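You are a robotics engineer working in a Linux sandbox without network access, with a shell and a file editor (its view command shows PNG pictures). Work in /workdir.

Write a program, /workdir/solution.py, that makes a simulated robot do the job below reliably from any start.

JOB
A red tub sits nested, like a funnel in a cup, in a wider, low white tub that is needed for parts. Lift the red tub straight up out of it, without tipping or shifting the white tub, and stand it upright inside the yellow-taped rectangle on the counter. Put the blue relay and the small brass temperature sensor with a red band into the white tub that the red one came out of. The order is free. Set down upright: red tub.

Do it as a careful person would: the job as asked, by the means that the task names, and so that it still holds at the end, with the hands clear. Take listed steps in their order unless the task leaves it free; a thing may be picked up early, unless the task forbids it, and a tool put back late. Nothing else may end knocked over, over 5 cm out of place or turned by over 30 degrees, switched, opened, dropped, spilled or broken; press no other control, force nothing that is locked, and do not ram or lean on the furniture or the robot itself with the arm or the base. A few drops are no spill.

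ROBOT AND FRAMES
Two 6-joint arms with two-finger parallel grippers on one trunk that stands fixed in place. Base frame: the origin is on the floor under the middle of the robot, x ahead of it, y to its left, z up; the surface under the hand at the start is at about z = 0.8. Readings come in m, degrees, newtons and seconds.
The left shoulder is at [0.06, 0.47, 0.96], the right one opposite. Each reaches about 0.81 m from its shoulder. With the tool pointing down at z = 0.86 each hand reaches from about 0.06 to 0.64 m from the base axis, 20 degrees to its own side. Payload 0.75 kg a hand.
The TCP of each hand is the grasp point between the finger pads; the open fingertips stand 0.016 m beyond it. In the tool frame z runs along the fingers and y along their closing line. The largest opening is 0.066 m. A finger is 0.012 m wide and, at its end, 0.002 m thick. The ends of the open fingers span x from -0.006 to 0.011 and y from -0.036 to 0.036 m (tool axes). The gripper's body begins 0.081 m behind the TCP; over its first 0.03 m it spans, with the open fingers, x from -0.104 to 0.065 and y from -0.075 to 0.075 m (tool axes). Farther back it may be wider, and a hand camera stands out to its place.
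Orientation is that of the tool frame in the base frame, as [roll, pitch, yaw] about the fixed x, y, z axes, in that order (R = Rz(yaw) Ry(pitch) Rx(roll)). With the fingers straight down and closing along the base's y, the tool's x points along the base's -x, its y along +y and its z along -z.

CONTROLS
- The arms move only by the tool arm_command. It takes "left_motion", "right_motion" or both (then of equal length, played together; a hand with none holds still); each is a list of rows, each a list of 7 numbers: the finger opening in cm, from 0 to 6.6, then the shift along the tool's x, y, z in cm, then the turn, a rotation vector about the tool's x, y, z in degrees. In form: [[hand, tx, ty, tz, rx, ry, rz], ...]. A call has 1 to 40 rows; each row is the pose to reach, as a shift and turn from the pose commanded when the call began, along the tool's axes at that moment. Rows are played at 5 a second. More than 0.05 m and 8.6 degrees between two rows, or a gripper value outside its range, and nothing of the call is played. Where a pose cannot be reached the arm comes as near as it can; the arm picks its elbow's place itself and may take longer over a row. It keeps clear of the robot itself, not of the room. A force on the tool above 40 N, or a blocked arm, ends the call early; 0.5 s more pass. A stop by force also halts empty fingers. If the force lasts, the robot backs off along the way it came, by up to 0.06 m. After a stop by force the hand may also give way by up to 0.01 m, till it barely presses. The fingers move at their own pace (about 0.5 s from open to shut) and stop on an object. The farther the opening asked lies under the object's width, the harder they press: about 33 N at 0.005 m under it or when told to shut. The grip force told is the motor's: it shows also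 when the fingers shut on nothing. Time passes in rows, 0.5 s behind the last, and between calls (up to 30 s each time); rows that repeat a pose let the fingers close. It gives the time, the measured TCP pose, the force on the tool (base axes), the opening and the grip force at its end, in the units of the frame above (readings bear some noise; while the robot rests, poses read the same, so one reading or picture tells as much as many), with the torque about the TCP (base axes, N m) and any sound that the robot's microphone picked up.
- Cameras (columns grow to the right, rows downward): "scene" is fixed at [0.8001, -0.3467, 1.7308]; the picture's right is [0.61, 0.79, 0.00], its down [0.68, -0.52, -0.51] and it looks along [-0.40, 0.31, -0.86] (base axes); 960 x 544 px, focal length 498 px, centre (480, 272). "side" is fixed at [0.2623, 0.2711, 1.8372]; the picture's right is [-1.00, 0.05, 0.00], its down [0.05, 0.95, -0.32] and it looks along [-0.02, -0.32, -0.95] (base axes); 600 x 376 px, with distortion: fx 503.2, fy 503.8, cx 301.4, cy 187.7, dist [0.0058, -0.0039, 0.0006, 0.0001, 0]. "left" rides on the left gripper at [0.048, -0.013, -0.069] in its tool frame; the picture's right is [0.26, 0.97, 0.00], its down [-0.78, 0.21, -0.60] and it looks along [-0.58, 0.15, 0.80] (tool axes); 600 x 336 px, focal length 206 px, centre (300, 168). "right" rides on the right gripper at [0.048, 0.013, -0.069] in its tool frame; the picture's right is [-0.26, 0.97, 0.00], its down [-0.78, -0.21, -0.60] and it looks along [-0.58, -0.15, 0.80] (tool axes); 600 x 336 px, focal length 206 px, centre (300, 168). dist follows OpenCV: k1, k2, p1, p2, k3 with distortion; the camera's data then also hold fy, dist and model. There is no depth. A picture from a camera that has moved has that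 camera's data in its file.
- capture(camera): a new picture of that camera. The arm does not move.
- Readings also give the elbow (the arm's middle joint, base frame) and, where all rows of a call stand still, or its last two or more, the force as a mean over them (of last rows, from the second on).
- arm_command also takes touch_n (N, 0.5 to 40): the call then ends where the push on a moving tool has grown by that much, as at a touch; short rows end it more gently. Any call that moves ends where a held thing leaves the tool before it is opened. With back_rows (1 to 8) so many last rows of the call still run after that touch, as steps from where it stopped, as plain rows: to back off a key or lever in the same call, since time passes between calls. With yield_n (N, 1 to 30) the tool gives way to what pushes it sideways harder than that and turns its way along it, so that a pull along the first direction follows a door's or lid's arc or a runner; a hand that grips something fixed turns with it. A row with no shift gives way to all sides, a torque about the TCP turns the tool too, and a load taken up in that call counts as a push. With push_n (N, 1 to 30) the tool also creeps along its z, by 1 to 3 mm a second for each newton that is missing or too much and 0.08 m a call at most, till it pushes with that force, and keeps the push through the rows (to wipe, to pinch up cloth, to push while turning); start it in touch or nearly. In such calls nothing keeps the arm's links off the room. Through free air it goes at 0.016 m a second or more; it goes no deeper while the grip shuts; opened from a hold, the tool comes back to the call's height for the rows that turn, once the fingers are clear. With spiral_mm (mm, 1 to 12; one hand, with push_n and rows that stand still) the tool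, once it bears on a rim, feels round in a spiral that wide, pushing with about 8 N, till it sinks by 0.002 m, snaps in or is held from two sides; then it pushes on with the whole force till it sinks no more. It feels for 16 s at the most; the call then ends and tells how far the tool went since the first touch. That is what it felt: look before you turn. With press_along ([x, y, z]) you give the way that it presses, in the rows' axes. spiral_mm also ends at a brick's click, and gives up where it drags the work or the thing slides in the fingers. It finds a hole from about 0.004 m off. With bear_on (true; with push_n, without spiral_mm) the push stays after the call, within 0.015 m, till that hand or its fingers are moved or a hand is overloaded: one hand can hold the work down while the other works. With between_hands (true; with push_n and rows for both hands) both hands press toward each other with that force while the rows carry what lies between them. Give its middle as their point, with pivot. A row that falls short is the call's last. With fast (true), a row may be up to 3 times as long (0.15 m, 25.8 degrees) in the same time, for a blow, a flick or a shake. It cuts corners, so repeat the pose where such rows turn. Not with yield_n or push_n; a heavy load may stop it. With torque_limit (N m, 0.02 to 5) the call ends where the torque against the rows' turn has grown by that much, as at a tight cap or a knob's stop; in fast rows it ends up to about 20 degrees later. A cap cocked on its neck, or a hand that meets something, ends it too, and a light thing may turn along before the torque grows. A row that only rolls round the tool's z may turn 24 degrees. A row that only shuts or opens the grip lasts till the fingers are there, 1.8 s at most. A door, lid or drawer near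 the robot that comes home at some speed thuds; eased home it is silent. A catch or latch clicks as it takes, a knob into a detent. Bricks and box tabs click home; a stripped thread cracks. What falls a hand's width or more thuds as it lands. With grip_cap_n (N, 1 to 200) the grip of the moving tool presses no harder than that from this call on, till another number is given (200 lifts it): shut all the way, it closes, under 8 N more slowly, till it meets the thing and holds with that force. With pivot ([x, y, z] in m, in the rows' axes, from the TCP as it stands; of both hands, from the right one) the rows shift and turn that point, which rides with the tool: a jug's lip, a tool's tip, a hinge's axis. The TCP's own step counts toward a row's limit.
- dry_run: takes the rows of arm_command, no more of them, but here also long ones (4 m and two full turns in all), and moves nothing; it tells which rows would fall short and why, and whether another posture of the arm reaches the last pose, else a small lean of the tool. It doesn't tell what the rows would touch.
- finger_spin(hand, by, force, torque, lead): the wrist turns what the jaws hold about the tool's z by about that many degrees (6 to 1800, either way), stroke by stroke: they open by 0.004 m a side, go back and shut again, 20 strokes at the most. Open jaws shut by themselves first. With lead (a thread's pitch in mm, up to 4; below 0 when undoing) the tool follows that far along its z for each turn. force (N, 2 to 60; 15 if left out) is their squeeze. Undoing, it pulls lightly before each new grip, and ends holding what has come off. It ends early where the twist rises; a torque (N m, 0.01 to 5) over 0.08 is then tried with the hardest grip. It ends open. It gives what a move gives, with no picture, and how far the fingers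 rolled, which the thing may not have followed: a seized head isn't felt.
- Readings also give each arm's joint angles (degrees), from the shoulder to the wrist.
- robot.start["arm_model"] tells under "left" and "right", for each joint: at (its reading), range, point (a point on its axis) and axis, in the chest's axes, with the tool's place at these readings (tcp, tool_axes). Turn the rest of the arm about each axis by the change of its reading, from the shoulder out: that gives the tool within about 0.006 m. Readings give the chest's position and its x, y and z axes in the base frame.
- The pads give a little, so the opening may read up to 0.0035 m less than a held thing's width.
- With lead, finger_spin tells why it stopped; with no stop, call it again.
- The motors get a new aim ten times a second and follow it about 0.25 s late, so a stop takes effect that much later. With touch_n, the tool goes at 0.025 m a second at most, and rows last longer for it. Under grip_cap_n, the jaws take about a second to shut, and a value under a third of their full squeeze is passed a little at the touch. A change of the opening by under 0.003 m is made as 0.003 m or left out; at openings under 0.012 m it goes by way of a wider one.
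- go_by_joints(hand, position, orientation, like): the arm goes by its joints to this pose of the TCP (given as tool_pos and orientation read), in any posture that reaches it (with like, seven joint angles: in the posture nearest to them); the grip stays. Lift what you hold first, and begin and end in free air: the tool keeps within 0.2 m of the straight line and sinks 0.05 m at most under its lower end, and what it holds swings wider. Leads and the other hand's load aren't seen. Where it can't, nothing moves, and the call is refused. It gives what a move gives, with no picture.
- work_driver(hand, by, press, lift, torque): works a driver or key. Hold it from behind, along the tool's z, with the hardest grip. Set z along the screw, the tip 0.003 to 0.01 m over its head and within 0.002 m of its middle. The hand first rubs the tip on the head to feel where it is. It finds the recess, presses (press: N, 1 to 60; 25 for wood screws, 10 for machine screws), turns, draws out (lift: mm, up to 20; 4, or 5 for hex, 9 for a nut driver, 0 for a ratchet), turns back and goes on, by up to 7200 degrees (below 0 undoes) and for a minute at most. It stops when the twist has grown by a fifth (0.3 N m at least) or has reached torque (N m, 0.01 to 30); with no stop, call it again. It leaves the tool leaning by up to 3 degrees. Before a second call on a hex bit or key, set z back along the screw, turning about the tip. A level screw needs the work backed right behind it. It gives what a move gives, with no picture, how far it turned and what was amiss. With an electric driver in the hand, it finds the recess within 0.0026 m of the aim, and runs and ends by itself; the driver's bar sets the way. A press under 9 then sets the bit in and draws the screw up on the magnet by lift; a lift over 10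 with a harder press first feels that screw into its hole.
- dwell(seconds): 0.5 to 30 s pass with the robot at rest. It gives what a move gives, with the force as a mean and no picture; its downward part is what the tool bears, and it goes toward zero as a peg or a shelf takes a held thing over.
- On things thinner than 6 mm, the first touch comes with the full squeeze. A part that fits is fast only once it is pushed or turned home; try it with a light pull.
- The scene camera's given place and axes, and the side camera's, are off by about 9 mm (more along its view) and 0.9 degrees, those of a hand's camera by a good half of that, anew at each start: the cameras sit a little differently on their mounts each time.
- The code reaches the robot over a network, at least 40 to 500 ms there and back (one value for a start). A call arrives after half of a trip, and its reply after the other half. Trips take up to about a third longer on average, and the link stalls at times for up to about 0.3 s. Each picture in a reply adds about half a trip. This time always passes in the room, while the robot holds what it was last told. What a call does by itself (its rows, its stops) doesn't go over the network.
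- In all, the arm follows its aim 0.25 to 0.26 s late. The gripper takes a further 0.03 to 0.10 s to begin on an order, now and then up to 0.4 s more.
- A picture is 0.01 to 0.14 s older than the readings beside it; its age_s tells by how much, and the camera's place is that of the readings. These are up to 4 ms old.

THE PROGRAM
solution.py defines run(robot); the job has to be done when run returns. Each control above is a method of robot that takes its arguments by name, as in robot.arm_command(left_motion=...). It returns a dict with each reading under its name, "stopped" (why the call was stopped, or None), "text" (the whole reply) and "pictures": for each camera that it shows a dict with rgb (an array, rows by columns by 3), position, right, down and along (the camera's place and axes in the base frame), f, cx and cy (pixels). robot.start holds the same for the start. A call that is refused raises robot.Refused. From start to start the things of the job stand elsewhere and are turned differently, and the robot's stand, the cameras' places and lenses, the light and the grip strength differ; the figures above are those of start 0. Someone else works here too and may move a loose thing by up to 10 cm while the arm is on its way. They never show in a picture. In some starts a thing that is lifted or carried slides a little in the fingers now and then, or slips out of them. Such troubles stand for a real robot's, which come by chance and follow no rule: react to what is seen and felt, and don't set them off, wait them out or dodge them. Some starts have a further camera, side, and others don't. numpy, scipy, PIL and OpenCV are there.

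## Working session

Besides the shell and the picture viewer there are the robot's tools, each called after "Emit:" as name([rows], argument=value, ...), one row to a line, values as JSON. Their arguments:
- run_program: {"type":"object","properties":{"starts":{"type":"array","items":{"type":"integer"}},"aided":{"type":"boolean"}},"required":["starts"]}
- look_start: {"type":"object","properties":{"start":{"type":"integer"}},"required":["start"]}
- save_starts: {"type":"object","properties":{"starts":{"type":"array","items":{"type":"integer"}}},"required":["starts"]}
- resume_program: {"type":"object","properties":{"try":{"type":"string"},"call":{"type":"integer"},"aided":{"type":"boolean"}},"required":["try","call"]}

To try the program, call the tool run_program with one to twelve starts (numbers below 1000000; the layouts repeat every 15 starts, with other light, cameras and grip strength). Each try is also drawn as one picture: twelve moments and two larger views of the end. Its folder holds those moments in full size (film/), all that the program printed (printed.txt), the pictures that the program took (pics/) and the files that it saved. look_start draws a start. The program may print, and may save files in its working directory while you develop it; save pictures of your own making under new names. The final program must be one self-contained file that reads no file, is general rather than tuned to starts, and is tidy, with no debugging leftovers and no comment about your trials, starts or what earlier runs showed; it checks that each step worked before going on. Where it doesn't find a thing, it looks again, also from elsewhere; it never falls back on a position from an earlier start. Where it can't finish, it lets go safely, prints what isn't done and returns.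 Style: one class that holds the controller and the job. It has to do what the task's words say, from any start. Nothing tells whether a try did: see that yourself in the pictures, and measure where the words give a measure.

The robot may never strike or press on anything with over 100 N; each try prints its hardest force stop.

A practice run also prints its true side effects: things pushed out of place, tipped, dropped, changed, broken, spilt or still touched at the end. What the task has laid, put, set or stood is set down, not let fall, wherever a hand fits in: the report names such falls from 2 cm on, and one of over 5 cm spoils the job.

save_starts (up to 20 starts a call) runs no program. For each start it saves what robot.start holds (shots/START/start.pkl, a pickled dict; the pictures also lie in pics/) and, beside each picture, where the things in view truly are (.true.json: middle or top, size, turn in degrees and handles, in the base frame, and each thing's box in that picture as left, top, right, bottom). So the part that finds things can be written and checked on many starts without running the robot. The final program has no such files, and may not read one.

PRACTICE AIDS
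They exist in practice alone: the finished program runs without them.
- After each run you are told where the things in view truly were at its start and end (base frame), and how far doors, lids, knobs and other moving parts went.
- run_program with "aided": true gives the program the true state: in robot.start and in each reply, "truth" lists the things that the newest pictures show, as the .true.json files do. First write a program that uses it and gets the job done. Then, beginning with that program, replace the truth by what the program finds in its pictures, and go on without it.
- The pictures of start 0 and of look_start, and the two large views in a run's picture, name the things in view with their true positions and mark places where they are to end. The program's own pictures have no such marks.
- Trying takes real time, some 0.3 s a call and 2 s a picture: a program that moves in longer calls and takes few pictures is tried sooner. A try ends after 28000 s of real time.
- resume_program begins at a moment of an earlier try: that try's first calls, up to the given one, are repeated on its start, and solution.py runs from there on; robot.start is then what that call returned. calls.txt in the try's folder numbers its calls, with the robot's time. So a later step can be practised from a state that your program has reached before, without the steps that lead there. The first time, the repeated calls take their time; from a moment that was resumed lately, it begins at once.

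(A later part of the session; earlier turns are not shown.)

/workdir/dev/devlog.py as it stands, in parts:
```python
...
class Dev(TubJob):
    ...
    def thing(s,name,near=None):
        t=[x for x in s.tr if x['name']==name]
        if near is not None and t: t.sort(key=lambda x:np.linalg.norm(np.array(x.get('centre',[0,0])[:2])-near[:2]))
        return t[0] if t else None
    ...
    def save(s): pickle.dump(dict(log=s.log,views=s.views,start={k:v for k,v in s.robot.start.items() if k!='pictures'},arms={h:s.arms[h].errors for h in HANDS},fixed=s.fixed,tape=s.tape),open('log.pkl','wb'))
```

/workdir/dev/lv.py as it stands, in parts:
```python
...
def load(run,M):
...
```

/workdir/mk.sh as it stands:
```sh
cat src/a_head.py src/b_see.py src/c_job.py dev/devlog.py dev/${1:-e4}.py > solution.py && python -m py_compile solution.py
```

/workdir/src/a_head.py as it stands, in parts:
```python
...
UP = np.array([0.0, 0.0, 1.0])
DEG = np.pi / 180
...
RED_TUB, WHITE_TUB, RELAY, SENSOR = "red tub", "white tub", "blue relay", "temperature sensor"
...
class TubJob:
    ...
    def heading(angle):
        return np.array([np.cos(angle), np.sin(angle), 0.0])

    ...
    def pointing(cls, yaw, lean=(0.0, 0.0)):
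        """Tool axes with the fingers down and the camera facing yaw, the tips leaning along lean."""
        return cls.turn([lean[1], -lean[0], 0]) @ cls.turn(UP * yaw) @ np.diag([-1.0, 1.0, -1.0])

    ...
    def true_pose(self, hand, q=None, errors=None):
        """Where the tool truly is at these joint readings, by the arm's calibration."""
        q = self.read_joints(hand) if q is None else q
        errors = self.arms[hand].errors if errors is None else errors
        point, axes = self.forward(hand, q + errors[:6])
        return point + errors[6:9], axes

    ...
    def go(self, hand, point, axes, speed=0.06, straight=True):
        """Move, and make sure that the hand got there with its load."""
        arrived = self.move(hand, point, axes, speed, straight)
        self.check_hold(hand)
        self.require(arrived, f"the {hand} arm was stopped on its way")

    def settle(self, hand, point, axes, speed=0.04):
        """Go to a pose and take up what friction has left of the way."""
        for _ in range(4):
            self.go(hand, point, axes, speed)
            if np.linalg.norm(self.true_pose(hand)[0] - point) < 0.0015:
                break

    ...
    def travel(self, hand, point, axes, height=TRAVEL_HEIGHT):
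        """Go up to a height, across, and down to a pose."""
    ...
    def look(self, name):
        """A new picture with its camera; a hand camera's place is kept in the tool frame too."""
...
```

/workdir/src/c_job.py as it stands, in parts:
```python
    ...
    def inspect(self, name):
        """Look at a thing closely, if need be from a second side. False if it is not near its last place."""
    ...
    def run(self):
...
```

Emit:
run_program(starts=[6,0], aided=true)

```text
start 6: the program ran to its end; ended at 359 s after 153 calls; force stops 0; side effects: none; picture: runs/006_start6/film.png
truly, at the start (base frame, m): tub of nuts middle [0.4, -0.15, 0.846], turned -90.0 degrees; packing area top [0.545, -0.31, 0.8], turned -90.0 degrees; relay middle [0.223, -0.103, 0.813], turned 6.0 degrees; plastic tub middle [0.4, -0.15, 0.833], turned -90.0 degrees; temperature sensor middle [0.356, -0.004, 0.809], turned 32.0 degrees; control module M 52 middle [0.535, 0.0, 0.813], turned -84.0 degrees; cable lug middle [0.522, 0.179, 0.815], turned 172.0 degrees; cable lug middle [0.518, 0.189, 0.807], turned 96.0 degrees; cable lug middle [0.529, 0.186, 0.807], turned 95.0 degrees; cable lug middle [0.51, 0.204, 0.811], turned -95.0 degrees; cable lug middle [0.511, 0.21, 0.808], turned -27.0 degrees; cable lug middle [0.539, 0.179, 0.811], turned 127.0 degrees; cable lug middle [0.516, 0.202, 0.804], turned -139.0 degrees; cable lug middle [0.546, 0.183, 0.804], turned -63.0 degrees; cable lug middle [0.525, 0.233, 0.812], turned 69.0 degrees; cable lug middle [0.556, 0.179, 0.807], turned 174.0 degrees
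truly, at the end (base frame, m): tub of nuts middle [0.545, -0.311, 0.843], turned -112.0 degrees; packing area top [0.545, -0.31, 0.8], turned -90.0 degrees; relay middle [0.398, -0.15, 0.817], turned -35.0 degrees; plastic tub middle [0.403, -0.154, 0.834], turned -91.0 degrees; temperature sensor middle [0.426, -0.154, 0.813], turned 13.0 degrees; organiser lid middle [0.452, 0.637, 0.884], turned to 147.0 degrees (shut 0.0, open 140.0); right catch middle [0.224, 0.564, 0.83], turned to 110.0 degrees (shut 0.0, open 110.0); left catch middle [0.527, 0.491, 0.844], turned to 0.0 degrees (shut 0.0, open 110.0); open organiser middle [0.31, 0.638, 0.821], turned -90.0 degrees; right catch middle [0.548, 0.342, 0.844], turned to 0.0 degrees (shut 0.0, open 110.0); goods-in pad middle [0.545, -0.52, 0.804], turned 180.0 degrees; left catch middle [0.225, 0.714, 0.83], turned to 110.0 degrees (shut 0.0, open 110.0); organiser lid middle [0.612, 0.427, 0.845], turned to -0.0 degrees (shut 0.0, open 140.0); spare organiser middle [0.613, 0.427, 0.821], turned -82.0 degrees; cable lug middle [0.525, 0.233, 0.812], turned 69.0 degrees; cable lug middle [0.511, 0.21, 0.808], turned -27.0 degrees
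truly, parts that move: organiser lid turns from 0 (shut) to 140 (open) degrees: 147 at the start, 147 to 147 on the way, 147 at the end; left catch turns from 0 (shut) to 110 (open) degrees: 0 at the start, 0 to 0 on the way, 0 at the end; right catch turns from 0 (shut) to 110 (open) degrees: 0 at the start, 0 to 110 on the way, 110 at the end; organiser lid turns from 0 (shut) to 140 (open) degrees: -0 at the start, -0 to -0 on the way, -0 at the end; mailer tab turns from 0 (shut) to 150 (open) degrees: 0 at the start, 0 to 0 on the way, 0 at the end; right catch turns from 0 (shut) to 110 (open) degrees: 110 at the start, 110 to 110 on the way, 110 at the end; left catch turns from 0 (shut) to 110 (open) degrees: 0 at the start, 0 to 0 on the way, 0 at the end; right catch turns from 0 (shut) to 110 (open) degrees: 0 at the start, 0 to 0 on the way, 0 at the end
Setback: the temperature sensor is no longer where it was.
{'red tub': True, 'temperature sensor': True, 'blue relay': True}

start 0: the program ran to its end; ended at 571 s after 228 calls; force stops 0; side effects: none; picture: runs/006_start0/film.png
truly, at the start (base frame, m): tub of nuts middle [0.4, -0.1, 0.846], turned -90.0 degrees; packing area top [0.545, -0.26, 0.8], turned -90.0 degrees; relay middle [0.225, 0.055, 0.813], turned 82.0 degrees; plastic tub middle [0.4, -0.1, 0.833], turned -90.0 degrees; temperature sensor middle [0.428, 0.167, 0.809], turned 3.0 degrees; cable lug middle [0.522, 0.229, 0.815], turned 172.0 degrees; cable lug middle [0.518, 0.239, 0.807], turned 96.0 degrees; cable lug middle [0.51, 0.254, 0.811], turned -95.0 degrees; cable lug middle [0.511, 0.26, 0.808], turned -27.0 degrees; control module M 52 middle [0.535, 0.05, 0.813], turned -84.0 degrees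; cable lug middle [0.529, 0.236, 0.807], turned 95.0 degrees; cable lug middle [0.539, 0.229, 0.811], turned 127.0 degrees; cable lug middle [0.516, 0.252, 0.804], turned -139.0 degrees; cable lug middle [0.525, 0.283, 0.812], turned 69.0 degrees; cable lug middle [0.546, 0.233, 0.804], turned -63.0 degrees; cable lug middle [0.536, 0.267, 0.807], turned -44.0 degrees
truly, at the end (base frame, m): tub of nuts middle [0.546, -0.262, 0.843], turned -105.0 degrees; packing area top [0.545, -0.26, 0.8], turned -90.0 degrees; relay middle [0.395, -0.1, 0.817], turned 139.0 degrees; plastic tub middle [0.402, -0.103, 0.834], turned -91.0 degrees; temperature sensor middle [0.429, -0.099, 0.813], turned -174.0 degrees; right catch middle [0.224, 0.614, 0.83], turned to 110.0 degrees (shut 0.0, open 110.0); left catch middle [0.527, 0.541, 0.844], turned to 0.0 degrees (shut 0.0, open 110.0); organiser lid middle [0.452, 0.687, 0.884], turned to 147.0 degrees (shut 0.0, open 140.0); right catch middle [0.548, 0.392, 0.844], turned to 0.0 degrees (shut 0.0, open 110.0); open organiser middle [0.31, 0.688, 0.821], turned -90.0 degrees; goods-in pad middle [0.545, -0.47, 0.804], turned 180.0 degrees; organiser lid middle [0.612, 0.477, 0.845], turned to -0.0 degrees (shut 0.0, open 140.0); cable lug middle [0.525, 0.283, 0.812], turned 69.0 degrees; cable lug middle [0.511, 0.26, 0.808], turned -27.0 degrees; cable lug middle [0.51, 0.254, 0.811], turned -95.0 degrees; spare organiser middle [0.613, 0.477, 0.821], turned -82.0 degrees
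truly, parts that move: right catch turns from 0 (shut) to 110 (open) degrees: 110 at the start, 110 to 110 on the way, 110 at the end; left catch turns from 0 (shut) to 110 (open) degrees: 0 at the start, 0 to 0 on the way, 0 at the end; organiser lid turns from 0 (shut) to 140 (open) degrees: 147 at the start, 147 to 147 on the way, 147 at the end; right catch turns from 0 (shut) to 110 (open) degrees: 0 at the start, 0 to 0 on the way, 0 at the end; organiser lid turns from 0 (shut) to 140 (open) degrees: -0 at the start, -0 to -0 on the way, -0 at the end; left catch turns from 0 (shut) to 110 (open) degrees: 110 at the start, 110 to 110 on the way, 110 at the end; left catch turns from 0 (shut) to 110 (open) degrees: 0 at the start, 0 to 0 on the way, 0 at the end; mailer tab turns from 0 (shut) to 150 (open) degrees: 0 at the start, 0 to 0 on the way, 0 at the end
Setback: the temperature sensor is no longer where it was.
Setback: the white tub is no longer where it was.
Setback: the white tub is no longer where it was.
{'red tub': True, 'temperature sensor': True, 'blue relay': True}
```

```bash
cd /workdir && cat > sh.sh <<'E'
grep -v ' move ' runs/$1/dev.txt | sed -e "s/'centre'://g; s/'foot_top_z'://g; s/'//g; s/temperature //; s/  */ /g" | cut -c1-200
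E
sh sh.sh 006_start6; echo; sh sh.sh 006_start0
```

```text
[4 10s] SIGHT scene red tub True [0.69, 0.13] [ 0.3871 -0.1378 0.804 0.5195] { [0.4, -0.15, 0.846], yaw: -90.0, tilt: 0, [0.804, 0.889]}
[4 10s] SIGHT scene sensor True [0.89, 0.48] [ 0.346 -0.0041 0.8 0.5239] { [0.356, -0.004, 0.809], yaw: 32.0, tilt: 0, [0.8, 0.818]}
[4 10s] SIGHT scene blue relay False [] None { [0.223, -0.103, 0.813], yaw: 6.0, tilt: 0, [0.8, 0.826]}
[4 10s] SIGHT side red tub True [0.79, 0.5] [ 0.3878 -0.1499 0.804 -0.2499] { [0.4, -0.15, 0.846], yaw: -90.0, tilt: 0, [0.804, 0.889]}
[4 10s] SIGHT side sensor True [0.85, 0.35] [ 0.3453 -0.0065 0.8 0.593 ] { [0.356, -0.004, 0.809], yaw: 32.0, tilt: 0, [0.8, 0.818]}
[4 10s] SIGHT side blue relay True [0.9] [ 0.2132 -0.1051 0.8 0.0091] { [0.223, -0.103, 0.813], yaw: 6.0, tilt: 0, [0.8, 0.826]}
[7 22s] FINGERS right 0.066 0.066
[17 54s] CAL right [ -4. 5.1 -8.1 -12.4 36.2 -47.8 -10.7 4.5 -0.9 -5.1 -2.8 7.2 0.5 1.3 -4.2 5. ] [84, 84, 143, 122, 145, 98]
[19 62s] SIGHT right red tub True [0.85] [ 0.3874 -0.1476 0.804 0.9992] { [0.4, -0.15, 0.846], yaw: -90.0, tilt: 0, [0.804, 0.889]}
[19 62s] SIGHT right sensor False [0.02, 0.02] [ 0.3453 -0.0065 0.8 0.593 ] { [0.356, -0.004, 0.809], yaw: 32.0, tilt: 0, [0.8, 0.818]}
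[19 62s] SIGHT right blue relay False [] [ 0.2132 -0.1051 0.8 0.0091] { [0.223, -0.103, 0.813], yaw: 6.0, tilt: 0, [0.8, 0.826]}
[22 67s] SIGHT right red tub True [0.85] [ 0.3874 -0.1478 0.804 0.6181] { [0.4, -0.15, 0.846], yaw: -90.0, tilt: 0, [0.804, 0.889]}
[23 68s] GRASP red tub right [ 0.4129 -0.1705 0.887 ] [45. -0. 0.] 0.024 0.0
[25 72s] FINGERS right 0.0 0.0034
[29 83s] SETDOWN right [ 0.5444 -0.3412 0.877 ] [19. -0. 0.]
[37 94s] LETGO { [0.545, -0.311, 0.843], yaw: -112.0, tilt: 1, [0.8, 0.886]} { [0.399, -0.151, 0.834], yaw: -90.0, tilt: 0, [0.8, 0.867]}
[38 96s] FINGERS right 0.0234 0.0232
[42 103s] SIGHT right red tub True [0.85] [ 0.5316 -0.3109 0.8 0.617 ] { [0.545, -0.311, 0.843], yaw: -112.0, tilt: 0, [0.8, 0.885]}
[42 103s] SIGHT right sensor False [] [ 0.3453 -0.0065 0.8 0.593 ] { [0.356, -0.004, 0.809], yaw: 32.0, tilt: 0, [0.8, 0.818]}
[42 103s] SIGHT right blue relay False [] [ 0.2132 -0.1051 0.8 0.0091] { [0.223, -0.103, 0.813], yaw: 6.0, tilt: 0, [0.8, 0.826]}
[44 106s] SIGHT right white tub True [0.82] [ 0.3858 -0.1492 0.8 0.2726] { [0.399, -0.151, 0.834], yaw: -90.0, tilt: 0, [0.8, 0.867]}
[44 106s] SIGHT right sensor False [] [ 0.3453 -0.0065 0.8 0.593 ] { [0.356, -0.004, 0.809], yaw: 32.0, tilt: 0, [0.8, 0.818]}
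[44 106s] SIGHT right blue relay False [] [ 0.2132 -0.1051 0.8 0.0091] { [0.223, -0.103, 0.813], yaw: 6.0, tilt: 0, [0.8, 0.826]}
[46 110s] SIGHT right sensor True [0.91] [ 0.3451 -0.0041 0.8 0.5414] { [0.356, -0.004, 0.809], yaw: 32.0, tilt: 0, [0.8, 0.818]}
[46 110s] SIGHT right blue relay False [] [ 0.2132 -0.1051 0.8 0.0091] { [0.223, -0.103, 0.813], yaw: 6.0, tilt: 0, [0.8, 0.826]}
[49 120s] SIGHT right sensor False [0.05] [ 0.3451 -0.0041 0.8 0.5414] { [0.371, 0.088, 0.809], yaw: 32.0, tilt: 0, [0.8, 0.818]}
[49 120s] FAIL the sensor is no longer where it was
[52 130s] SIGHT right white tub True [0.82] [ 0.3861 -0.1493 0.8 0.5312] { [0.399, -0.151, 0.834], yaw: -90.0, tilt: 0, [0.8, 0.867]}
[52 130s] SIGHT right sensor False [] [ 0.3451 -0.0041 0.8 0.5414] { [0.371, 0.088, 0.809], yaw: 32.0, tilt: 0, [0.8, 0.818]}
[52 130s] SIGHT right blue relay False [] [ 0.2132 -0.1051 0.8 0.0091] { [0.223, -0.103, 0.813], yaw: 6.0, tilt: 0, [0.8, 0.826]}
[54 134s] SIGHT right sensor True [0.91] [0.361 0.0885 0.8 0.5321] { [0.371, 0.088, 0.809], yaw: 32.0, tilt: 0, [0.8, 0.818]}
[54 134s] SIGHT right blue relay False [] [ 0.2132 -0.1051 0.8 0.0091] { [0.223, -0.103, 0.813], yaw: 6.0, tilt: 0, [0.8, 0.826]}
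[58 148s] FINGERS left 0.066 0.066
[67 167s] CAL left [ 0.7 -6.4 -7.5 -1.4 -12.4 1.8 -17.9 1.7 -3.2 -8.1 -1.1 7.5 7.7 3.6 6.3 5. ] [76, 56, 125, 115, 126, 71]
[70 174s] SIGHT left sensor True [0.89] [0.362 0.087 0.8 0.5585] { [0.371, 0.088, 0.809], yaw: 32.0, tilt: 0, [0.8, 0.818]}
[71 177s] GRASP sensor left [0.3632 0.085 0.819 ] [-58. -0. 0.] 0.037000000000000005 0.78
[74 182s] FINGERS left 0.0 0.0195
[78 192s] SETDOWN left [ 0.2967 -0.0254 0.8182] [-58. -0. 0.]
[85 200s] LETGO { [0.306, -0.023, 0.81], yaw: 32.0, tilt: 1, [0.8, 0.819]} { [0.399, -0.151, 0.834], yaw: -90.0, tilt: 0, [0.8, 0.867]}
[86 202s] FINGERS left 0.0255 0.0255
[91 217s] SIGHT right white tub True [0.82] [ 0.3862 -0.1491 0.8 0.656 ] { [0.399, -0.151, 0.834], yaw: -90.0, tilt: 0, [0.8, 0.867]}
[91 217s] SIGHT right sensor True [0.92] [ 0.2964 -0.0216 0.8 0.5282] { [0.306, -0.023, 0.809], yaw: 31.0, tilt: 0, [0.8, 0.818]}
[91 217s] SIGHT right blue relay False [] [ 0.2132 -0.1051 0.8 0.0091] { [0.223, -0.103, 0.813], yaw: 6.0, tilt: 0, [0.8, 0.826]}
[93 221s] SIGHT right sensor True [0.91] [ 0.2951 -0.0216 0.8 0.5291] { [0.306, -0.023, 0.809], yaw: 31.0, tilt: 0, [0.8, 0.818]}
[93 221s] SIGHT right blue relay False [] [ 0.2132 -0.1051 0.8 0.0091] { [0.223, -0.103, 0.813], yaw: 6.0, tilt: 0, [0.8, 0.826]}
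[96 231s] SIGHT right sensor True [0.91] [ 0.2946 -0.0218 0.8 0.5495] { [0.306, -0.023, 0.809], yaw: 31.0, tilt: 0, [0.8, 0.818]}
[98 235s] GRASP sensor right [ 0.2934 -0.0198 0.819 ] [121. -0. 0.] 0.037000000000000005 0.1
[100 239s] FINGERS right 0.0 0.0195
[104 254s] SIGHT right white tub True [0.61] [ 0.3858 -0.1492 0.8 0.789 ] { [0.399, -0.151, 0.834], yaw: -90.0, tilt: 0, [0.8, 0.867]}
[106 257s] SETDOWN right [ 0.3994 -0.1538 0.8402] [104. -5. -15.]
[113 266s] LETGO { [0.415, -0.156, 0.832], yaw: 15.0, tilt: 16, [0.819, 0.845]} { [0.399, -0.151, 0.834], yaw: -90.0, tilt: 0, [0.8, 0.867]}
[114 268s] FINGERS right 0.0255 0.0255
[118 279s] SIGHT right white tub True [0.76] [ 0.3901 -0.1517 0.8 0.8865] { [0.403, -0.154, 0.834], yaw: -91.0, tilt: 0, [0.8, 0.867]}
[118 279s] SIGHT right sensor True [0.79] [ 0.4161 -0.1544 0.804 0.2126] { [0.426, -0.154, 0.813], yaw: 13.0, tilt: 60, [0.799, 0.827]}
[118 279s] SIGHT right blue relay False [] [ 0.2132 -0.1051 0.8 0.0091] { [0.223, -0.103, 0.813], yaw: 6.0, tilt: 0, [0.8, 0.826]}
[120 281s] SIGHT right sensor True [0.85] [ 0.4146 -0.1553 0.804 0.2311] { [0.426, -0.154, 0.813], yaw: 13.0, tilt: 60, [0.799, 0.827]}
[120 281s] SIGHT right blue relay False [] [ 0.2132 -0.1051 0.8 0.0091] { [0.223, -0.103, 0.813], yaw: 6.0, tilt: 0, [0.8, 0.826]}
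[122 283s] SIGHT right white tub True [0.76] [ 0.3903 -0.1515 0.8 0.9473] { [0.403, -0.154, 0.834], yaw: -91.0, tilt: 0, [0.8, 0.867]}
[122 283s] SIGHT right sensor True [0.78] [ 0.415 -0.155 0.804 0.2318] { [0.426, -0.154, 0.813], yaw: 13.0, tilt: 60, [0.799, 0.827]}
[122 283s] SIGHT right blue relay False [] [ 0.2132 -0.1051 0.8 0.0091] { [0.223, -0.103, 0.813], yaw: 6.0, tilt: 0, [0.8, 0.826]}
[124 288s] SIGHT right blue relay True [0.89] [ 0.2122 -0.1037 0.8 0.0953] { [0.223, -0.103, 0.813], yaw: 6.0, tilt: 0, [0.8, 0.826]}
[124 288s] SIGHT right sensor True [0.9] [ 0.4146 -0.1544 0.804 0.1625] { [0.426, -0.154, 0.813], yaw: 13.0, tilt: 60, [0.799, 0.827]}
[127 296s] SIGHT right blue relay True [0.85] [ 0.2111 -0.1041 0.8 0.0882] { [0.223, -0.103, 0.813], yaw: 6.0, tilt: 0, [0.8, 0.826]}
[128 301s] GRASP blue relay right [ 0.2109 -0.1018 0.831 ] [95. -0. 0.] 0.044 0.04
[130 304s] FINGERS right 0.0 0.0268
[134 321s] SIGHT right white tub True [0.64] [ 0.3903 -0.1514 0.8 -0.3293] { [0.403, -0.154, 0.834], yaw: -91.0, tilt: 0, [0.8, 0.867]}
[136 324s] SETDOWN right [ 0.384 -0.1514 0.8403] [44. -5. 5.]
[143 333s] LETGO { [0.397, -0.152, 0.823], yaw: -46.0, tilt: 7, [0.807, 0.838]} { [0.403, -0.154, 0.834], yaw: -91.0, tilt: 0, [0.8, 0.867]}
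[144 335s] FINGERS right 0.0328 0.0329
[148 343s] SIGHT right white tub False [0.37] [ 0.3903 -0.1514 0.8 -0.3293] { [0.403, -0.154, 0.834], yaw: -91.0, tilt: 0, [0.8, 0.867]}
[150 348s] SIGHT right white tub True [0.66] [ 0.3902 -0.1518 0.8 0.7545] { [0.403, -0.154, 0.834], yaw: -91.0, tilt: 0, [0.8, 0.867]}
[150 348s] SIGHT right sensor True [0.75] [ 0.415 -0.1559 0.804 0.2444] { [0.426, -0.154, 0.813], yaw: 13.0, tilt: 60, [0.799, 0.827]}
[150 348s] SIGHT right blue relay True [0.86] [ 0.3824 -0.1536 0.804 5.6871] { [0.398, -0.15, 0.817], yaw: -35.0, tilt: 0, [0.804, 0.83]}
[152 355s] SIGHT right blue relay True [0.84] [ 0.3814 -0.1528 0.804 5.6809] { [0.398, -0.15, 0.817], yaw: -35.0, tilt: 0, [0.804, 0.83]}
[152 355s] SIGHT right sensor True [0.67] [ 0.4156 -0.1552 0.804 0.1677] { [0.426, -0.154, 0.813], yaw: 13.0, tilt: 60, [0.799, 0.827]}

[4 9s] SIGHT scene red tub True [0.74, 0.17] [ 0.3785 -0.0866 0.804 0.6022] { [0.4, -0.1, 0.846], yaw: -90.0, tilt: 0, [0.804, 0.889]}
[4 9s] SIGHT scene sensor True [0.77, 0.64] [0.4153 0.1737 0.8 6.3745] { [0.428, 0.167, 0.809], yaw: 3.0, tilt: 0, [0.8, 0.818]}
[4 9s] SIGHT scene blue relay True [0.84] [0.2183 0.062 0.8 7.7201] { [0.225, 0.055, 0.813], yaw: 82.0, tilt: 0, [0.8, 0.826]}
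[4 9s] SIGHT side red tub True [0.78, 0.21] [ 0.39 -0.0939 0.804 -0.9381] { [0.4, -0.1, 0.846], yaw: -90.0, tilt: 0, [0.804, 0.889]}
[4 9s] SIGHT side sensor True [0.9, 0.46] [0.4172 0.1731 0.8 0.07 ] { [0.428, 0.167, 0.809], yaw: 3.0, tilt: 0, [0.8, 0.818]}
[4 9s] SIGHT side blue relay True [0.94] [0.2213 0.0607 0.8 1.4308] { [0.225, 0.055, 0.813], yaw: 82.0, tilt: 0, [0.8, 0.826]}
[7 21s] FINGERS right 0.066 0.066
[17 53s] CAL right [ 2.7 3.3 -6.8 15.3 -11.7 -70.1 -10.9 3.7 -1.7 5.6 5.3 -8.6 -7.4 9.8 -13.5 0.1] [84, 84, 143, 114, 123, 88]
[19 61s] SIGHT right red tub True [0.83] [ 0.3903 -0.092 0.804 1.1156] { [0.4, -0.1, 0.846], yaw: -90.0, tilt: 0, [0.804, 0.889]}
[19 61s] SIGHT right blue relay True [0.85] [ 0.2206 0.0607 0.8 12.5032] { [0.225, 0.055, 0.813], yaw: 82.0, tilt: 0, [0.8, 0.826]}
[19 61s] SIGHT right sensor False [0.05] [0.4172 0.1731 0.8 0.07 ] { [0.428, 0.167, 0.809], yaw: 3.0, tilt: 0, [0.8, 0.818]}
[22 65s] SIGHT right red tub True [0.83] [ 0.3904 -0.0923 0.804 0.5158] { [0.4, -0.1, 0.846], yaw: -90.0, tilt: 0, [0.804, 0.889]}
[23 67s] GRASP red tub right [ 0.4176 -0.1129 0.887 ] [49. -0. 0.] 0.024 0.0
[25 71s] FINGERS right 0.0 0.0037
[29 81s] SETDOWN right [ 0.5533 -0.2813 0.877 ] [25. -0. 0.]
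[38 93s] LETGO { [0.546, -0.262, 0.843], yaw: -105.0, tilt: 0, [0.8, 0.885]} { [0.4, -0.1, 0.834], yaw: -90.0, tilt: 0, [0.8, 0.867]}
[39 95s] FINGERS right 0.0237 0.024
[43 102s] SIGHT right red tub True [0.86] [ 0.5377 -0.2534 0.8 0.5819] { [0.546, -0.262, 0.843], yaw: -105.0, tilt: 0, [0.8, 0.885]}
[43 102s] SIGHT right blue relay False [] [ 0.2206 0.0607 0.8 12.5032] { [0.225, 0.055, 0.813], yaw: 82.0, tilt: 0, [0.8, 0.826]}
[43 102s] SIGHT right sensor False [] [0.4172 0.1731 0.8 0.07 ] { [0.428, 0.167, 0.809], yaw: 3.0, tilt: 0, [0.8, 0.818]}
[45 106s] SIGHT right white tub True [0.81] [ 0.3896 -0.0926 0.8 0.5142] { [0.4, -0.1, 0.834], yaw: -90.0, tilt: 0, [0.8, 0.867]}
[45 106s] SIGHT right blue relay True [0.85] [ 0.2205 0.0604 0.8 12.5103] { [0.225, 0.055, 0.813], yaw: 82.0, tilt: 0, [0.8, 0.826]}
[45 106s] SIGHT right sensor False [] [0.4172 0.1731 0.8 0.07 ] { [0.428, 0.167, 0.809], yaw: 3.0, tilt: 0, [0.8, 0.818]}
[49 118s] FINGERS left 0.066 0.066
[58 137s] CAL left [ 5. -4.9 0.2 10.7 17.5 -72. -13.5 4.4 -0.5 1. 3.6 -4.8 -3.8 11.3 5.4 4.4] [70, 52, 123, 119, 131, 84]
[60 141s] SIGHT left sensor True [0.86] [0.4159 0.1734 0.8 0.0135] { [0.428, 0.167, 0.809], yaw: 3.0, tilt: 0, [0.8, 0.818]}
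[60 141s] SIGHT left blue relay False [] [ 0.2205 0.0604 0.8 12.5103] { [0.225, 0.055, 0.813], yaw: 82.0, tilt: 0, [0.8, 0.826]}
[63 150s] SIGHT left sensor False [] [0.4159 0.1734 0.8 0.0135] { [0.397, 0.246, 0.809], yaw: 3.0, tilt: 0, [0.8, 0.818]}
[63 150s] FAIL the sensor is no longer where it was
[67 164s] SIGHT right white tub True [0.8] [ 0.3897 -0.0924 0.8 0.3611] { [0.4, -0.1, 0.834], yaw: -90.0, tilt: 0, [0.8, 0.867]}
[67 164s] SIGHT right blue relay True [0.85] [0.2204 0.0605 0.8 6.2279] { [0.225, 0.055, 0.813], yaw: 82.0, tilt: 0, [0.8, 0.826]}
[67 164s] SIGHT right sensor False [0.1] [0.4159 0.1734 0.8 0.0135] { [0.397, 0.246, 0.809], yaw: 3.0, tilt: 0, [0.8, 0.818]}
[70 174s] SIGHT left sensor True [0.9] [0.3849 0.2516 0.8 0.0627] { [0.397, 0.246, 0.809], yaw: 3.0, tilt: 0, [0.8, 0.818]}
[70 174s] SIGHT left blue relay False [] [0.2204 0.0605 0.8 6.2279] { [0.225, 0.055, 0.813], yaw: 82.0, tilt: 0, [0.8, 0.826]}
[73 183s] SIGHT left sensor True [0.9] [0.3843 0.2497 0.8 0.0471] { [0.397, 0.246, 0.809], yaw: 3.0, tilt: 0, [0.8, 0.818]}
[74 186s] GRASP sensor left [0.3844 0.2474 0.819 ] [-87. -0. 0.] 0.037000000000000005 0.78
[78 192s] FINGERS left 0.0 0.0195
[82 204s] SETDOWN left [0.3433 0.0108 0.8193] [-87. 0. -0.]
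[90 212s] LETGO { [0.357, 0.009, 0.81], yaw: 2.0, tilt: 32, [0.797, 0.824]} { [0.4, -0.1, 0.834], yaw: -90.0, tilt: 0, [0.8, 0.867]}
[91 214s] FINGERS left 0.0255 0.025
[96 231s] SIGHT right white tub True [0.81] [ 0.3898 -0.0924 0.8 0.3514] { [0.4, -0.1, 0.834], yaw: -90.0, tilt: 0, [0.8, 0.867]}
[96 231s] SIGHT right blue relay True [0.86] [ 0.2205 0.0608 0.8 12.4868] { [0.225, 0.055, 0.813], yaw: 82.0, tilt: 0, [0.8, 0.826]}
[96 231s] SIGHT right sensor True [0.78] [0.3472 0.0144 0.8 0.0384] { [0.358, 0.01, 0.809], yaw: 2.0, tilt: 60, [0.795, 0.823]}
[98 236s] SIGHT right sensor True [0.91] [0.3466 0.0141 0.8 0.0496] { [0.358, 0.01, 0.809], yaw: 2.0, tilt: 60, [0.795, 0.823]}
[98 236s] SIGHT right blue relay True [0.86] [0.2204 0.0604 0.8 6.2058] { [0.225, 0.055, 0.813], yaw: 82.0, tilt: 0, [0.8, 0.826]}
[101 244s] SIGHT right sensor True [0.88] [0.3468 0.0141 0.8 0.0512] { [0.358, 0.01, 0.809], yaw: 2.0, tilt: 60, [0.795, 0.823]}
[102 247s] GRASP sensor right [0.3466 0.0164 0.819 ] [93. -0. 0.] 0.037000000000000005 0.03
[104 251s] FINGERS right 0.0 0.0195
[108 267s] SIGHT right white tub True [0.61] [ 0.3892 -0.0928 0.8 0.2057] { [0.4, -0.1, 0.834], yaw: -90.0, tilt: 0, [0.8, 0.867]}
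[112 272s] SETDOWN right [ 0.4027 -0.0967 0.8404] [108. -5. -15.]
[119 281s] LETGO { [0.415, -0.105, 0.831], yaw: 13.0, tilt: 45, [0.815, 0.847]} { [0.4, -0.1, 0.834], yaw: -90.0, tilt: 0, [0.8, 0.867]}
[120 282s] FINGERS right 0.0255 0.0255
[124 294s] SIGHT right white tub True [0.75] [ 0.3924 -0.095 0.8 0.5541] { [0.402, -0.103, 0.834], yaw: -91.0, tilt: 0, [0.8, 0.867]}
[124 294s] SIGHT right blue relay True [0.85] [ 0.2207 0.0601 0.8 12.5237] { [0.225, 0.055, 0.813], yaw: 82.0, tilt: 0, [0.8, 0.826]}
[124 294s] SIGHT right sensor True [0.76] [ 0.422 -0.0938 0.804 0.1276] { [0.429, -0.099, 0.813], yaw: -174.0, tilt: 120, [0.799, 0.827]}
[126 296s] SIGHT right sensor True [0.79] [ 0.4206 -0.0944 0.804 0.1187] { [0.429, -0.099, 0.813], yaw: -174.0, tilt: 120, [0.799, 0.827]}
[126 296s] SIGHT right blue relay True [0.73] [0.2192 0.0609 0.8 6.2309] { [0.225, 0.055, 0.813], yaw: 82.0, tilt: 0, [0.8, 0.826]}
[128 298s] SIGHT right white tub True [0.74] [ 0.3921 -0.095 0.8 0.9113] { [0.402, -0.103, 0.834], yaw: -91.0, tilt: 0, [0.8, 0.867]}
[128 298s] SIGHT right blue relay True [0.85] [ 0.2203 0.0602 0.8 12.5043] { [0.225, 0.055, 0.813], yaw: 82.0, tilt: 0, [0.8, 0.826]}
[128 298s] SIGHT right sensor True [0.76] [ 0.42 -0.0947 0.804 0.1208] { [0.429, -0.099, 0.813], yaw: -174.0, tilt: 120, [0.799, 0.827]}
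[130 304s] SIGHT right blue relay True [0.91] [0.2187 0.061 0.8 1.4578] { [0.225, 0.055, 0.813], yaw: 82.0, tilt: 0, [0.8, 0.826]}
[130 304s] SIGHT right sensor True [0.85] [ 0.419 -0.0946 0.804 0.0366] { [0.429, -0.099, 0.813], yaw: -174.0, tilt: 120, [0.799, 0.827]}
[133 316s] SIGHT right blue relay True [0.87] [0.2189 0.0607 0.8 7.7416] { [0.225, 0.055, 0.813], yaw: 82.0, tilt: 0, [0.8, 0.826]}
[137 325s] GRASP blue relay right [0.2212 0.0604 0.831 ] [-6. -0. 0.] 0.044 0.06
[141 331s] FINGERS right 0.0 0.027
[146 356s] SIGHT right white tub False [0.48] [ 0.3921 -0.095 0.8 0.9113] { [0.402, -0.103, 0.834], yaw: -91.0, tilt: 0, [0.8, 0.867]}
[146 356s] FAIL the white tub is no longer where it was
[149 371s] SETDOWN right [0.2213 0.0605 0.8304] [-6. -0. -0.]
[156 379s] LETGO { [0.225, 0.055, 0.813], yaw: 83.0, tilt: 1, [0.8, 0.827]} { [0.402, -0.103, 0.834], yaw: -91.0, tilt: 0, [0.8, 0.867]}
[157 381s] FINGERS right 0.033 0.0328
[161 394s] SIGHT right white tub True [0.74] [ 0.3922 -0.0949 0.8 0.8843] { [0.402, -0.103, 0.834], yaw: -91.0, tilt: 0, [0.8, 0.867]}
[161 394s] SIGHT right blue relay True [0.85] [0.2211 0.0609 0.8 7.7735] { [0.225, 0.056, 0.813], yaw: 83.0, tilt: 0, [0.8, 0.826]}
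[161 394s] SIGHT right sensor True [0.77] [ 0.4203 -0.0947 0.804 0.1346] { [0.429, -0.099, 0.813], yaw: -174.0, tilt: 120, [0.799, 0.827]}
[163 400s] SIGHT right blue relay True [0.91] [0.2196 0.0614 0.8 7.7503] { [0.225, 0.056, 0.813], yaw: 83.0, tilt: 0, [0.8, 0.826]}
[163 400s] SIGHT right sensor True [0.86] [ 0.419 -0.0946 0.804 0.0726] { [0.429, -0.099, 0.813], yaw: -174.0, tilt: 120, [0.799, 0.827]}
[166 412s] SIGHT right blue relay True [0.87] [0.2196 0.0617 0.8 7.7636] { [0.225, 0.056, 0.813], yaw: 83.0, tilt: 0, [0.8, 0.826]}
[169 420s] GRASP blue relay right [0.2219 0.0614 0.831 ] [-5. -0. 0.] 0.044 0.09
[171 424s] FINGERS right 0.0 0.027
[176 449s] SIGHT right white tub False [0.47] [ 0.3922 -0.0949 0.8 0.8843] { [0.402, -0.103, 0.834], yaw: -91.0, tilt: 0, [0.8, 0.867]}
[176 449s] FAIL the white tub is no longer where it was
[179 464s] SETDOWN right [0.2225 0.0614 0.8307] [-5. 0. 0.]
[188 474s] LETGO { [0.225, 0.057, 0.813], yaw: 84.0, tilt: 0, [0.8, 0.826]} { [0.402, -0.103, 0.834], yaw: -91.0, tilt: 0, [0.8, 0.867]}
[189 476s] FINGERS right 0.033 0.0328
[193 488s] SIGHT right white tub True [0.75] [ 0.3923 -0.095 0.8 0.8519] { [0.402, -0.103, 0.834], yaw: -91.0, tilt: 0, [0.8, 0.867]}
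[193 488s] SIGHT right blue relay True [0.85] [0.221 0.0619 0.8 7.7869] { [0.225, 0.057, 0.813], yaw: 84.0, tilt: 0, [0.8, 0.826]}
[193 488s] SIGHT right sensor True [0.76] [ 0.4202 -0.0946 0.804 0.1217] { [0.429, -0.099, 0.813], yaw: -174.0, tilt: 120, [0.799, 0.827]}
[195 496s] SIGHT right blue relay True [0.92] [0.2192 0.0628 0.8 1.4686] { [0.225, 0.057, 0.813], yaw: 84.0, tilt: 0, [0.8, 0.826]}
[195 496s] SIGHT right sensor True [0.84] [ 0.4189 -0.0942 0.804 0.0812] { [0.429, -0.099, 0.813], yaw: -174.0, tilt: 120, [0.799, 0.827]}
[198 508s] SIGHT right blue relay True [0.88] [0.2195 0.0628 0.8 7.7565] { [0.225, 0.057, 0.813], yaw: 84.0, tilt: 0, [0.8, 0.826]}
[202 516s] GRASP blue relay right [0.2218 0.0626 0.831 ] [-6. -0. 0.] 0.044 0.07
[205 521s] FINGERS right 0.0 0.0267
[209 540s] SIGHT right white tub True [0.68] [ 0.3924 -0.0951 0.8 0.3153] { [0.402, -0.103, 0.834], yaw: -91.0, tilt: 0, [0.8, 0.867]}
[213 545s] SETDOWN right [ 0.3902 -0.0908 0.84 ] [48. 5. 5.]
[220 554s] LETGO { [0.395, -0.101, 0.819], yaw: 139.0, tilt: 7, [0.803, 0.835]} { [0.402, -0.103, 0.834], yaw: -91.0, tilt: 0, [0.8, 0.867]}
[221 556s] FINGERS right 0.0327 0.0328
[225 564s] SIGHT right white tub True [0.38] [ 0.3924 -0.0948 0.8 0.3078] { [0.402, -0.103, 0.834], yaw: -91.0, tilt: 0, [0.8, 0.867]}
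[225 564s] SIGHT right blue relay True [0.86] [ 0.389 -0.0876 0.804 8.7309] { [0.395, -0.1, 0.817], yaw: 139.0, tilt: 0, [0.804, 0.83]}
[225 564s] SIGHT right sensor True [0.67] [ 0.4209 -0.0946 0.804 0.1059] { [0.429, -0.099, 0.813], yaw: -174.0, tilt: 120, [0.799, 0.827]}
[227 566s] SIGHT right blue relay True [0.85] [ 0.3881 -0.0887 0.804 8.7037] { [0.395, -0.1, 0.817], yaw: 139.0, tilt: 0, [0.804, 0.83]}
[227 566s] SIGHT right sensor True [0.66] [ 0.4208 -0.0946 0.804 0.1044] { [0.429, -0.099, 0.813], yaw: -174.0, tilt: 120, [0.799, 0.827]}
```

View /workdir/runs/006_start0/film.png

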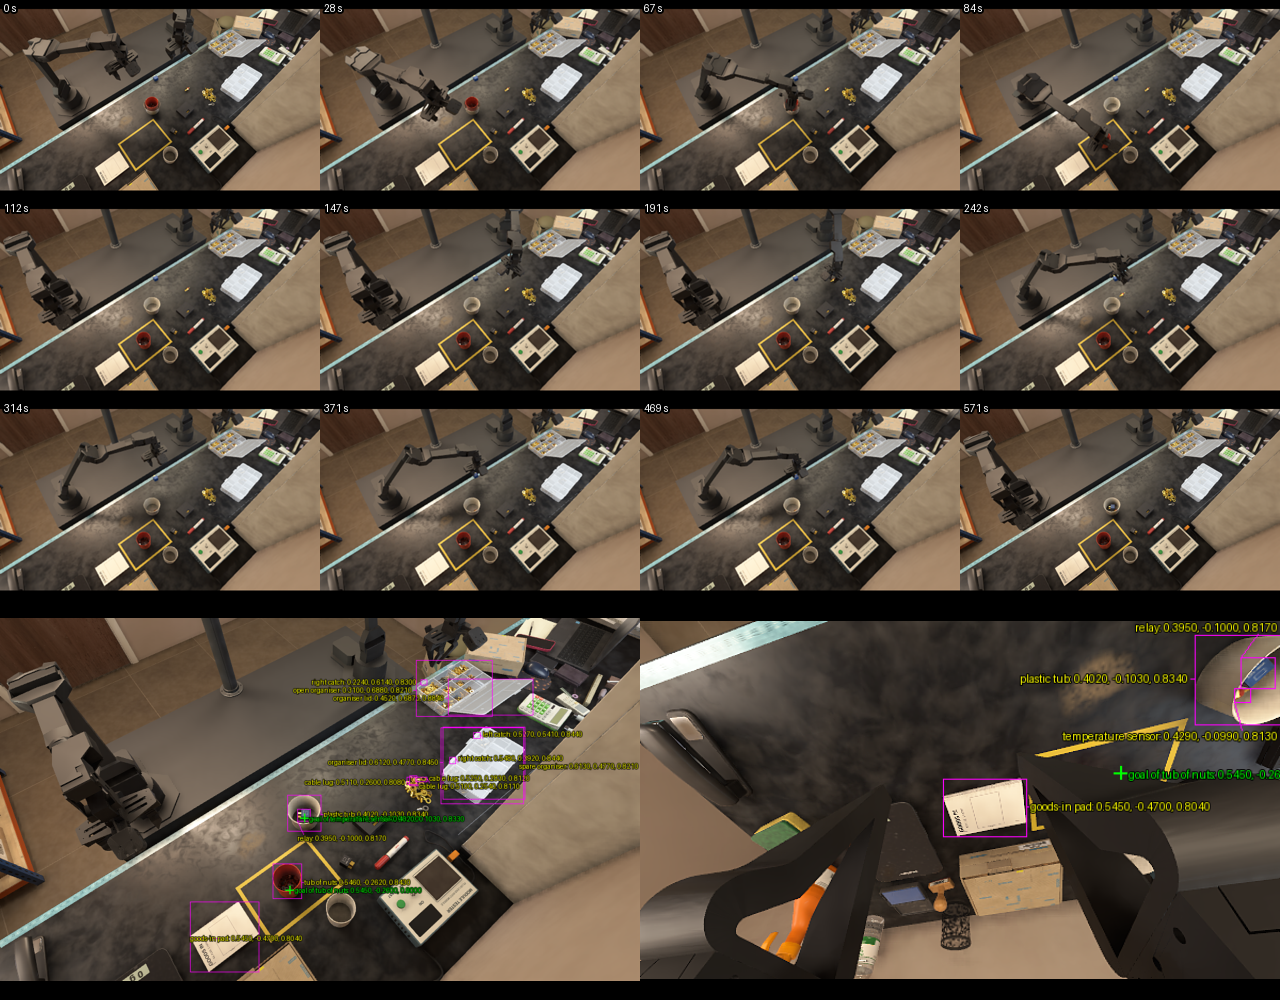

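```bash
cd /workdir && python - <<'E'
import pickle
L=pickle.load(open('runs/006_start6/log.pkl','rb'))
open('dev/e5.py','w').write('''def run(robot):
    j=Dev(robot); h='right'; a=j.arms[h]
    a.errors=np.array(%s); a.calibrated=True; a.aim_known=False; j.tape=np.array(%s); j.nested=False
    j.places[WHITE_TUB]=np.array([0.386,-0.149,0.8,0])
    try:
        j.inspect(WHITE_TUB); tub=j.places[WHITE_TUB][:3].copy()
        def tt():
            j.look(h); t=j.thing('plastic tub'); return np.r_[t['centre'][:2],0.8],t['tilt']
        off=tub-tt()[0]
        R=j.pointing(0.7); a.opening=0.025
        j.travel(h,tub+UP*0.1,R)
        for tipz in (0.024,0.014,0.007):
            c=tt()[0]+off; c+=R[:,0]*0.002
            j.settle(h,c+UP*(tipz+0.026),R); j.settle(h,c+UP*(tipz+0.016),R,0.02)
            t,tl=tt(); print('tipz',tipz,'centre',np.round((j.true_pose(h)[0]-t-off)@R*1000,1),'moved',np.round((t+off-c+R[:,0]*0.002)*1000,1))
            for th in range(0,360,45):
                d=R@j.heading(th*DEG)
                j.go(h,c+UP*(tipz+0.016)+d*0.02,R,0.02)
                t,tl=tt(); print(' ',th,np.round((j.true_pose(h)[0]-t-off)@R*1000,1),tl,end=';')
                j.go(h,c+UP*(tipz+0.016)-d*0.012,R,0.02)
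            print()
    except Exception: print(traceback.format_exc())
    finally: j.save()
'''%(L['arms']['right'].tolist(),L['tape'].tolist()))
E
sh mk.sh e5; sed -n 40,47p runs/006_start6/calls.txt | cut -c1-150; sed -n '/SETDOWN right \[ 0.3994/,/118 279/p' runs/006_start6/dev.txt | cut -c1-170
```

```text
40 101.1 s arm_command
41 102.7 s arm_command
42 102.8 s capture
43 105.8 s arm_command
44 106.0 s capture
45 110.5 s arm_command
46 110.6 s capture
47 117.0 s arm_command
[106 257s] SETDOWN right [ 0.3994 -0.1538  0.8402] [104.  -5. -15.]
[107 260s]   move right [ 0.3994 -0.1538  0.8602] len 54 miss [-0.2 -0.2  1.2] [ 0.   0.1 -0. ] gap 0.0195 F [1.5, 1.3, 6.3] True
[108 261s]   move right [ 0.3994 -0.1538  0.8562] len 5 miss [ 0.  -0.1 -0.3] [-0.1  0.1 -0.1] gap 0.0195 F [1.8, 1.2, 5.9] True
[109 262s]   move right [ 0.3994 -0.1538  0.8522] len 4 miss [ 0.3 -0.1  0.5] [ 0.   0.1 -0.1] gap 0.0195 F [0.6, -0.4, 6.7] True
[110 263s]   move right [ 0.3994 -0.1538  0.8482] len 4 miss [0.6 0.4 1. ] [ 0.   0.1 -0.2] gap 0.0195 F [1.8, 1.6, 6.5] True
[111 265s]   move right [ 0.3994 -0.1538  0.8442] len 5 miss [ 0.3 -0.   0.9] [ 0.   0.1 -0.2] gap 0.0195 F [2.1, 1.3, 6.4] True
[112 266s]   move right [ 0.3994 -0.1538  0.8402] len 5 miss [0.1 0.2 0.5] [ 0.   0.1 -0.3] gap 0.0195 F [1.8, 0.9, 5.9] True
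[113 266s] LETGO {'centre': [0.415, -0.156, 0.832], 'yaw': 15.0, 'tilt': 16, 'foot_top_z': [0.819, 0.845]} {'centre': [0.399, -0.151, 0.834], 'yaw': -90.0, 'tilt': 0, 'fo
[114 268s] FINGERS right 0.0255 0.0255
[115 271s]   move right [ 0.3994 -0.1536  0.8757] len 35 miss [-0.7  0.4  0.1] [ 0.2 -0.   0.2] gap 0.0255 F [1.3, 0.3, -9.8] True
[116 274s]   move right [ 0.3987 -0.1532  0.96  ] len 84 miss [-0.3 -0.4  0.6] [ 0.   0.1 -0.1] gap 0.0255 F [1.9, 1.7, -9.3] True
[117 279s]   move right [ 0.3716 -0.1632  0.96  ] len 28 miss [1.  0.1 0.5] [-0.2 -0.3  0.2] gap 0.0655 F [-7.9, -6.6, -1.6] True
[118 279s] SIGHT right white tub True [0.76] [ 0.3901 -0.1517  0.8     0.8865] {'centre': [0.403, -0.154, 0.834], 'yaw': -91.0, 'tilt': 0, 'foot_top_z': [0.8, 0.867]}
```

Emit:
resume_program(try="006_start6", call=44, aided=true)

```text
start 6: the program ran to its end; ended at 262 s after 98 calls; force stops 0; side effects: white tub was pushed out of place; white tub is still touched; picture: runs/007_start6/film.png
truly, at the start (base frame, m): tub of nuts middle [0.4, -0.15, 0.846], turned -90.0 degrees; packing area top [0.545, -0.31, 0.8], turned -90.0 degrees; relay middle [0.223, -0.103, 0.813], turned 6.0 degrees; plastic tub middle [0.4, -0.15, 0.833], turned -90.0 degrees; temperature sensor middle [0.356, -0.004, 0.809], turned 32.0 degrees; control module M 52 middle [0.535, 0.0, 0.813], turned -84.0 degrees; cable lug middle [0.522, 0.179, 0.815], turned 172.0 degrees; cable lug middle [0.518, 0.189, 0.807], turned 96.0 degrees; cable lug middle [0.529, 0.186, 0.807], turned 95.0 degrees; cable lug middle [0.51, 0.204, 0.811], turned -95.0 degrees; cable lug middle [0.511, 0.21, 0.808], turned -27.0 degrees; cable lug middle [0.539, 0.179, 0.811],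 turned 127.0 degrees; cable lug middle [0.516, 0.202, 0.804], turned -139.0 degrees; cable lug middle [0.546, 0.183, 0.804], turned -63.0 degrees; cable lug middle [0.525, 0.233, 0.812], turned 69.0 degrees; cable lug middle [0.556, 0.179, 0.807], turned 174.0 degrees
truly, at the end (base frame, m): tub of nuts middle [0.545, -0.311, 0.843], turned -112.0 degrees; packing area top [0.545, -0.31, 0.8], turned -90.0 degrees; relay middle [0.223, -0.103, 0.813], turned 6.0 degrees; plastic tub middle [0.391, -0.132, 0.834], turned -48.0 degrees; temperature sensor middle [0.356, -0.004, 0.809], turned 32.0 degrees; control module M 52 middle [0.535, 0.0, 0.813], turned -84.0 degrees; relay middle [0.595, -0.143, 0.813], turned -70.0 degrees; right catch middle [0.224, 0.564, 0.83], turned to 110.0 degrees (shut 0.0, open 110.0); organiser lid middle [0.452, 0.637, 0.884], turned to 147.0 degrees (shut 0.0, open 140.0); marker pen middle [0.65, -0.02, 0.809], turned -85.0 degrees; open organiser middle [0.31, 0.638, 0.821], turned -90.0 degrees; left catch middle [0.527, 0.491, 0.844], turned to 0.0 degrees (shut 0.0, open 110.0); weighing tub middle [0.69, -0.25, 0.843], turned -90.0 degrees; cable lug middle [0.522, 0.179, 0.815], turned 172.0 degrees; cable lug middle [0.518, 0.189, 0.807], turned 96.0 degrees; right catch middle [0.548, 0.342, 0.844], turned to 0.0 degrees (shut 0.0, open 110.0)
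truly, parts that move: organiser lid turns from 0 (shut) to 140 (open) degrees: 147 at the start, 147 to 147 on the way, 147 at the end; left catch turns from 0 (shut) to 110 (open) degrees: 0 at the start, 0 to 0 on the way, 0 at the end; right catch turns from 0 (shut) to 110 (open) degrees: 0 at the start, 0 to 0 on the way, 0 at the end; organiser lid turns from 0 (shut) to 140 (open) degrees: -0 at the start, -0 to -0 on the way, -0 at the end; mailer tab turns from 0 (shut) to 150 (open) degrees: 0 at the start, 0 to 0 on the way, 0 at the end; mailer tuck flap turns from -17 (shut) to 90 (open) degrees: 0.5 at the start, 0.5 to 0.5 on the way, 0.5 at the end; mailer lid turns from 0 (shut) to 125 (open) degrees: -0 at the start, -0 to -0 on the way, -0 at the end; test button slides from 0 (shut) to 3 (open) mm: -0 at the start, -0 to -0 on the way, -0 at the end
tipz 0.024 centre [  1.2   0.3 -39.2] moved [-0. -0.  0.]
  0 [  9.3   0.7 -32.4] 0;  45 [  8.9   0.4 -34.5] 0;  90 [  0.6   5.1 -35. ] 0;  135 [ -4.2   6.5 -40.5] 0;  180 [-12.5   0.3 -40.1] 0;  225 [ -8.7  -2.2 -39.5] 0;  270 [  0.5  -7.4 -39.3] 0;  315 [  5.6  -4.4 -40.5] 0;
tipz 0.014 centre [  2.7   0.2 -29.2] moved [-0. -0.  0.]
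  0 [  6.    1.6 -31. ] 0;  45 [  6.    0.2 -31.1] 0;  90 [  0.8   3.9 -29.3] 0;  135 [ -1.4   2.7 -29.9] 0;  180 [ -5.4   1.1 -30.1] 0;  225 [ -3.7   0.3 -30.2] 0;  270 [  0.8  -1.5 -29. ] 0;  315 [  3.   -0.5 -30.2] 0;
tipz 0.007 centre [  0.7   1.2 -24.6] moved [-0. -1.  0.]
  0 [  1.2   0.8 -25. ] 0;  45 [  0.8   0.9 -25.2] 0;  90 [  0.1   0.7 -24.2] 0;  135 [ -0.1   1.1 -23.6] 0;  180 [  0.2   0.1 -23.2] 0;  225 [  0.3   0.7 -23.7] 0;  270 [  0.8   0.1 -23.4] 0;  315 [  0.5   0.5 -24. ] 0;
```

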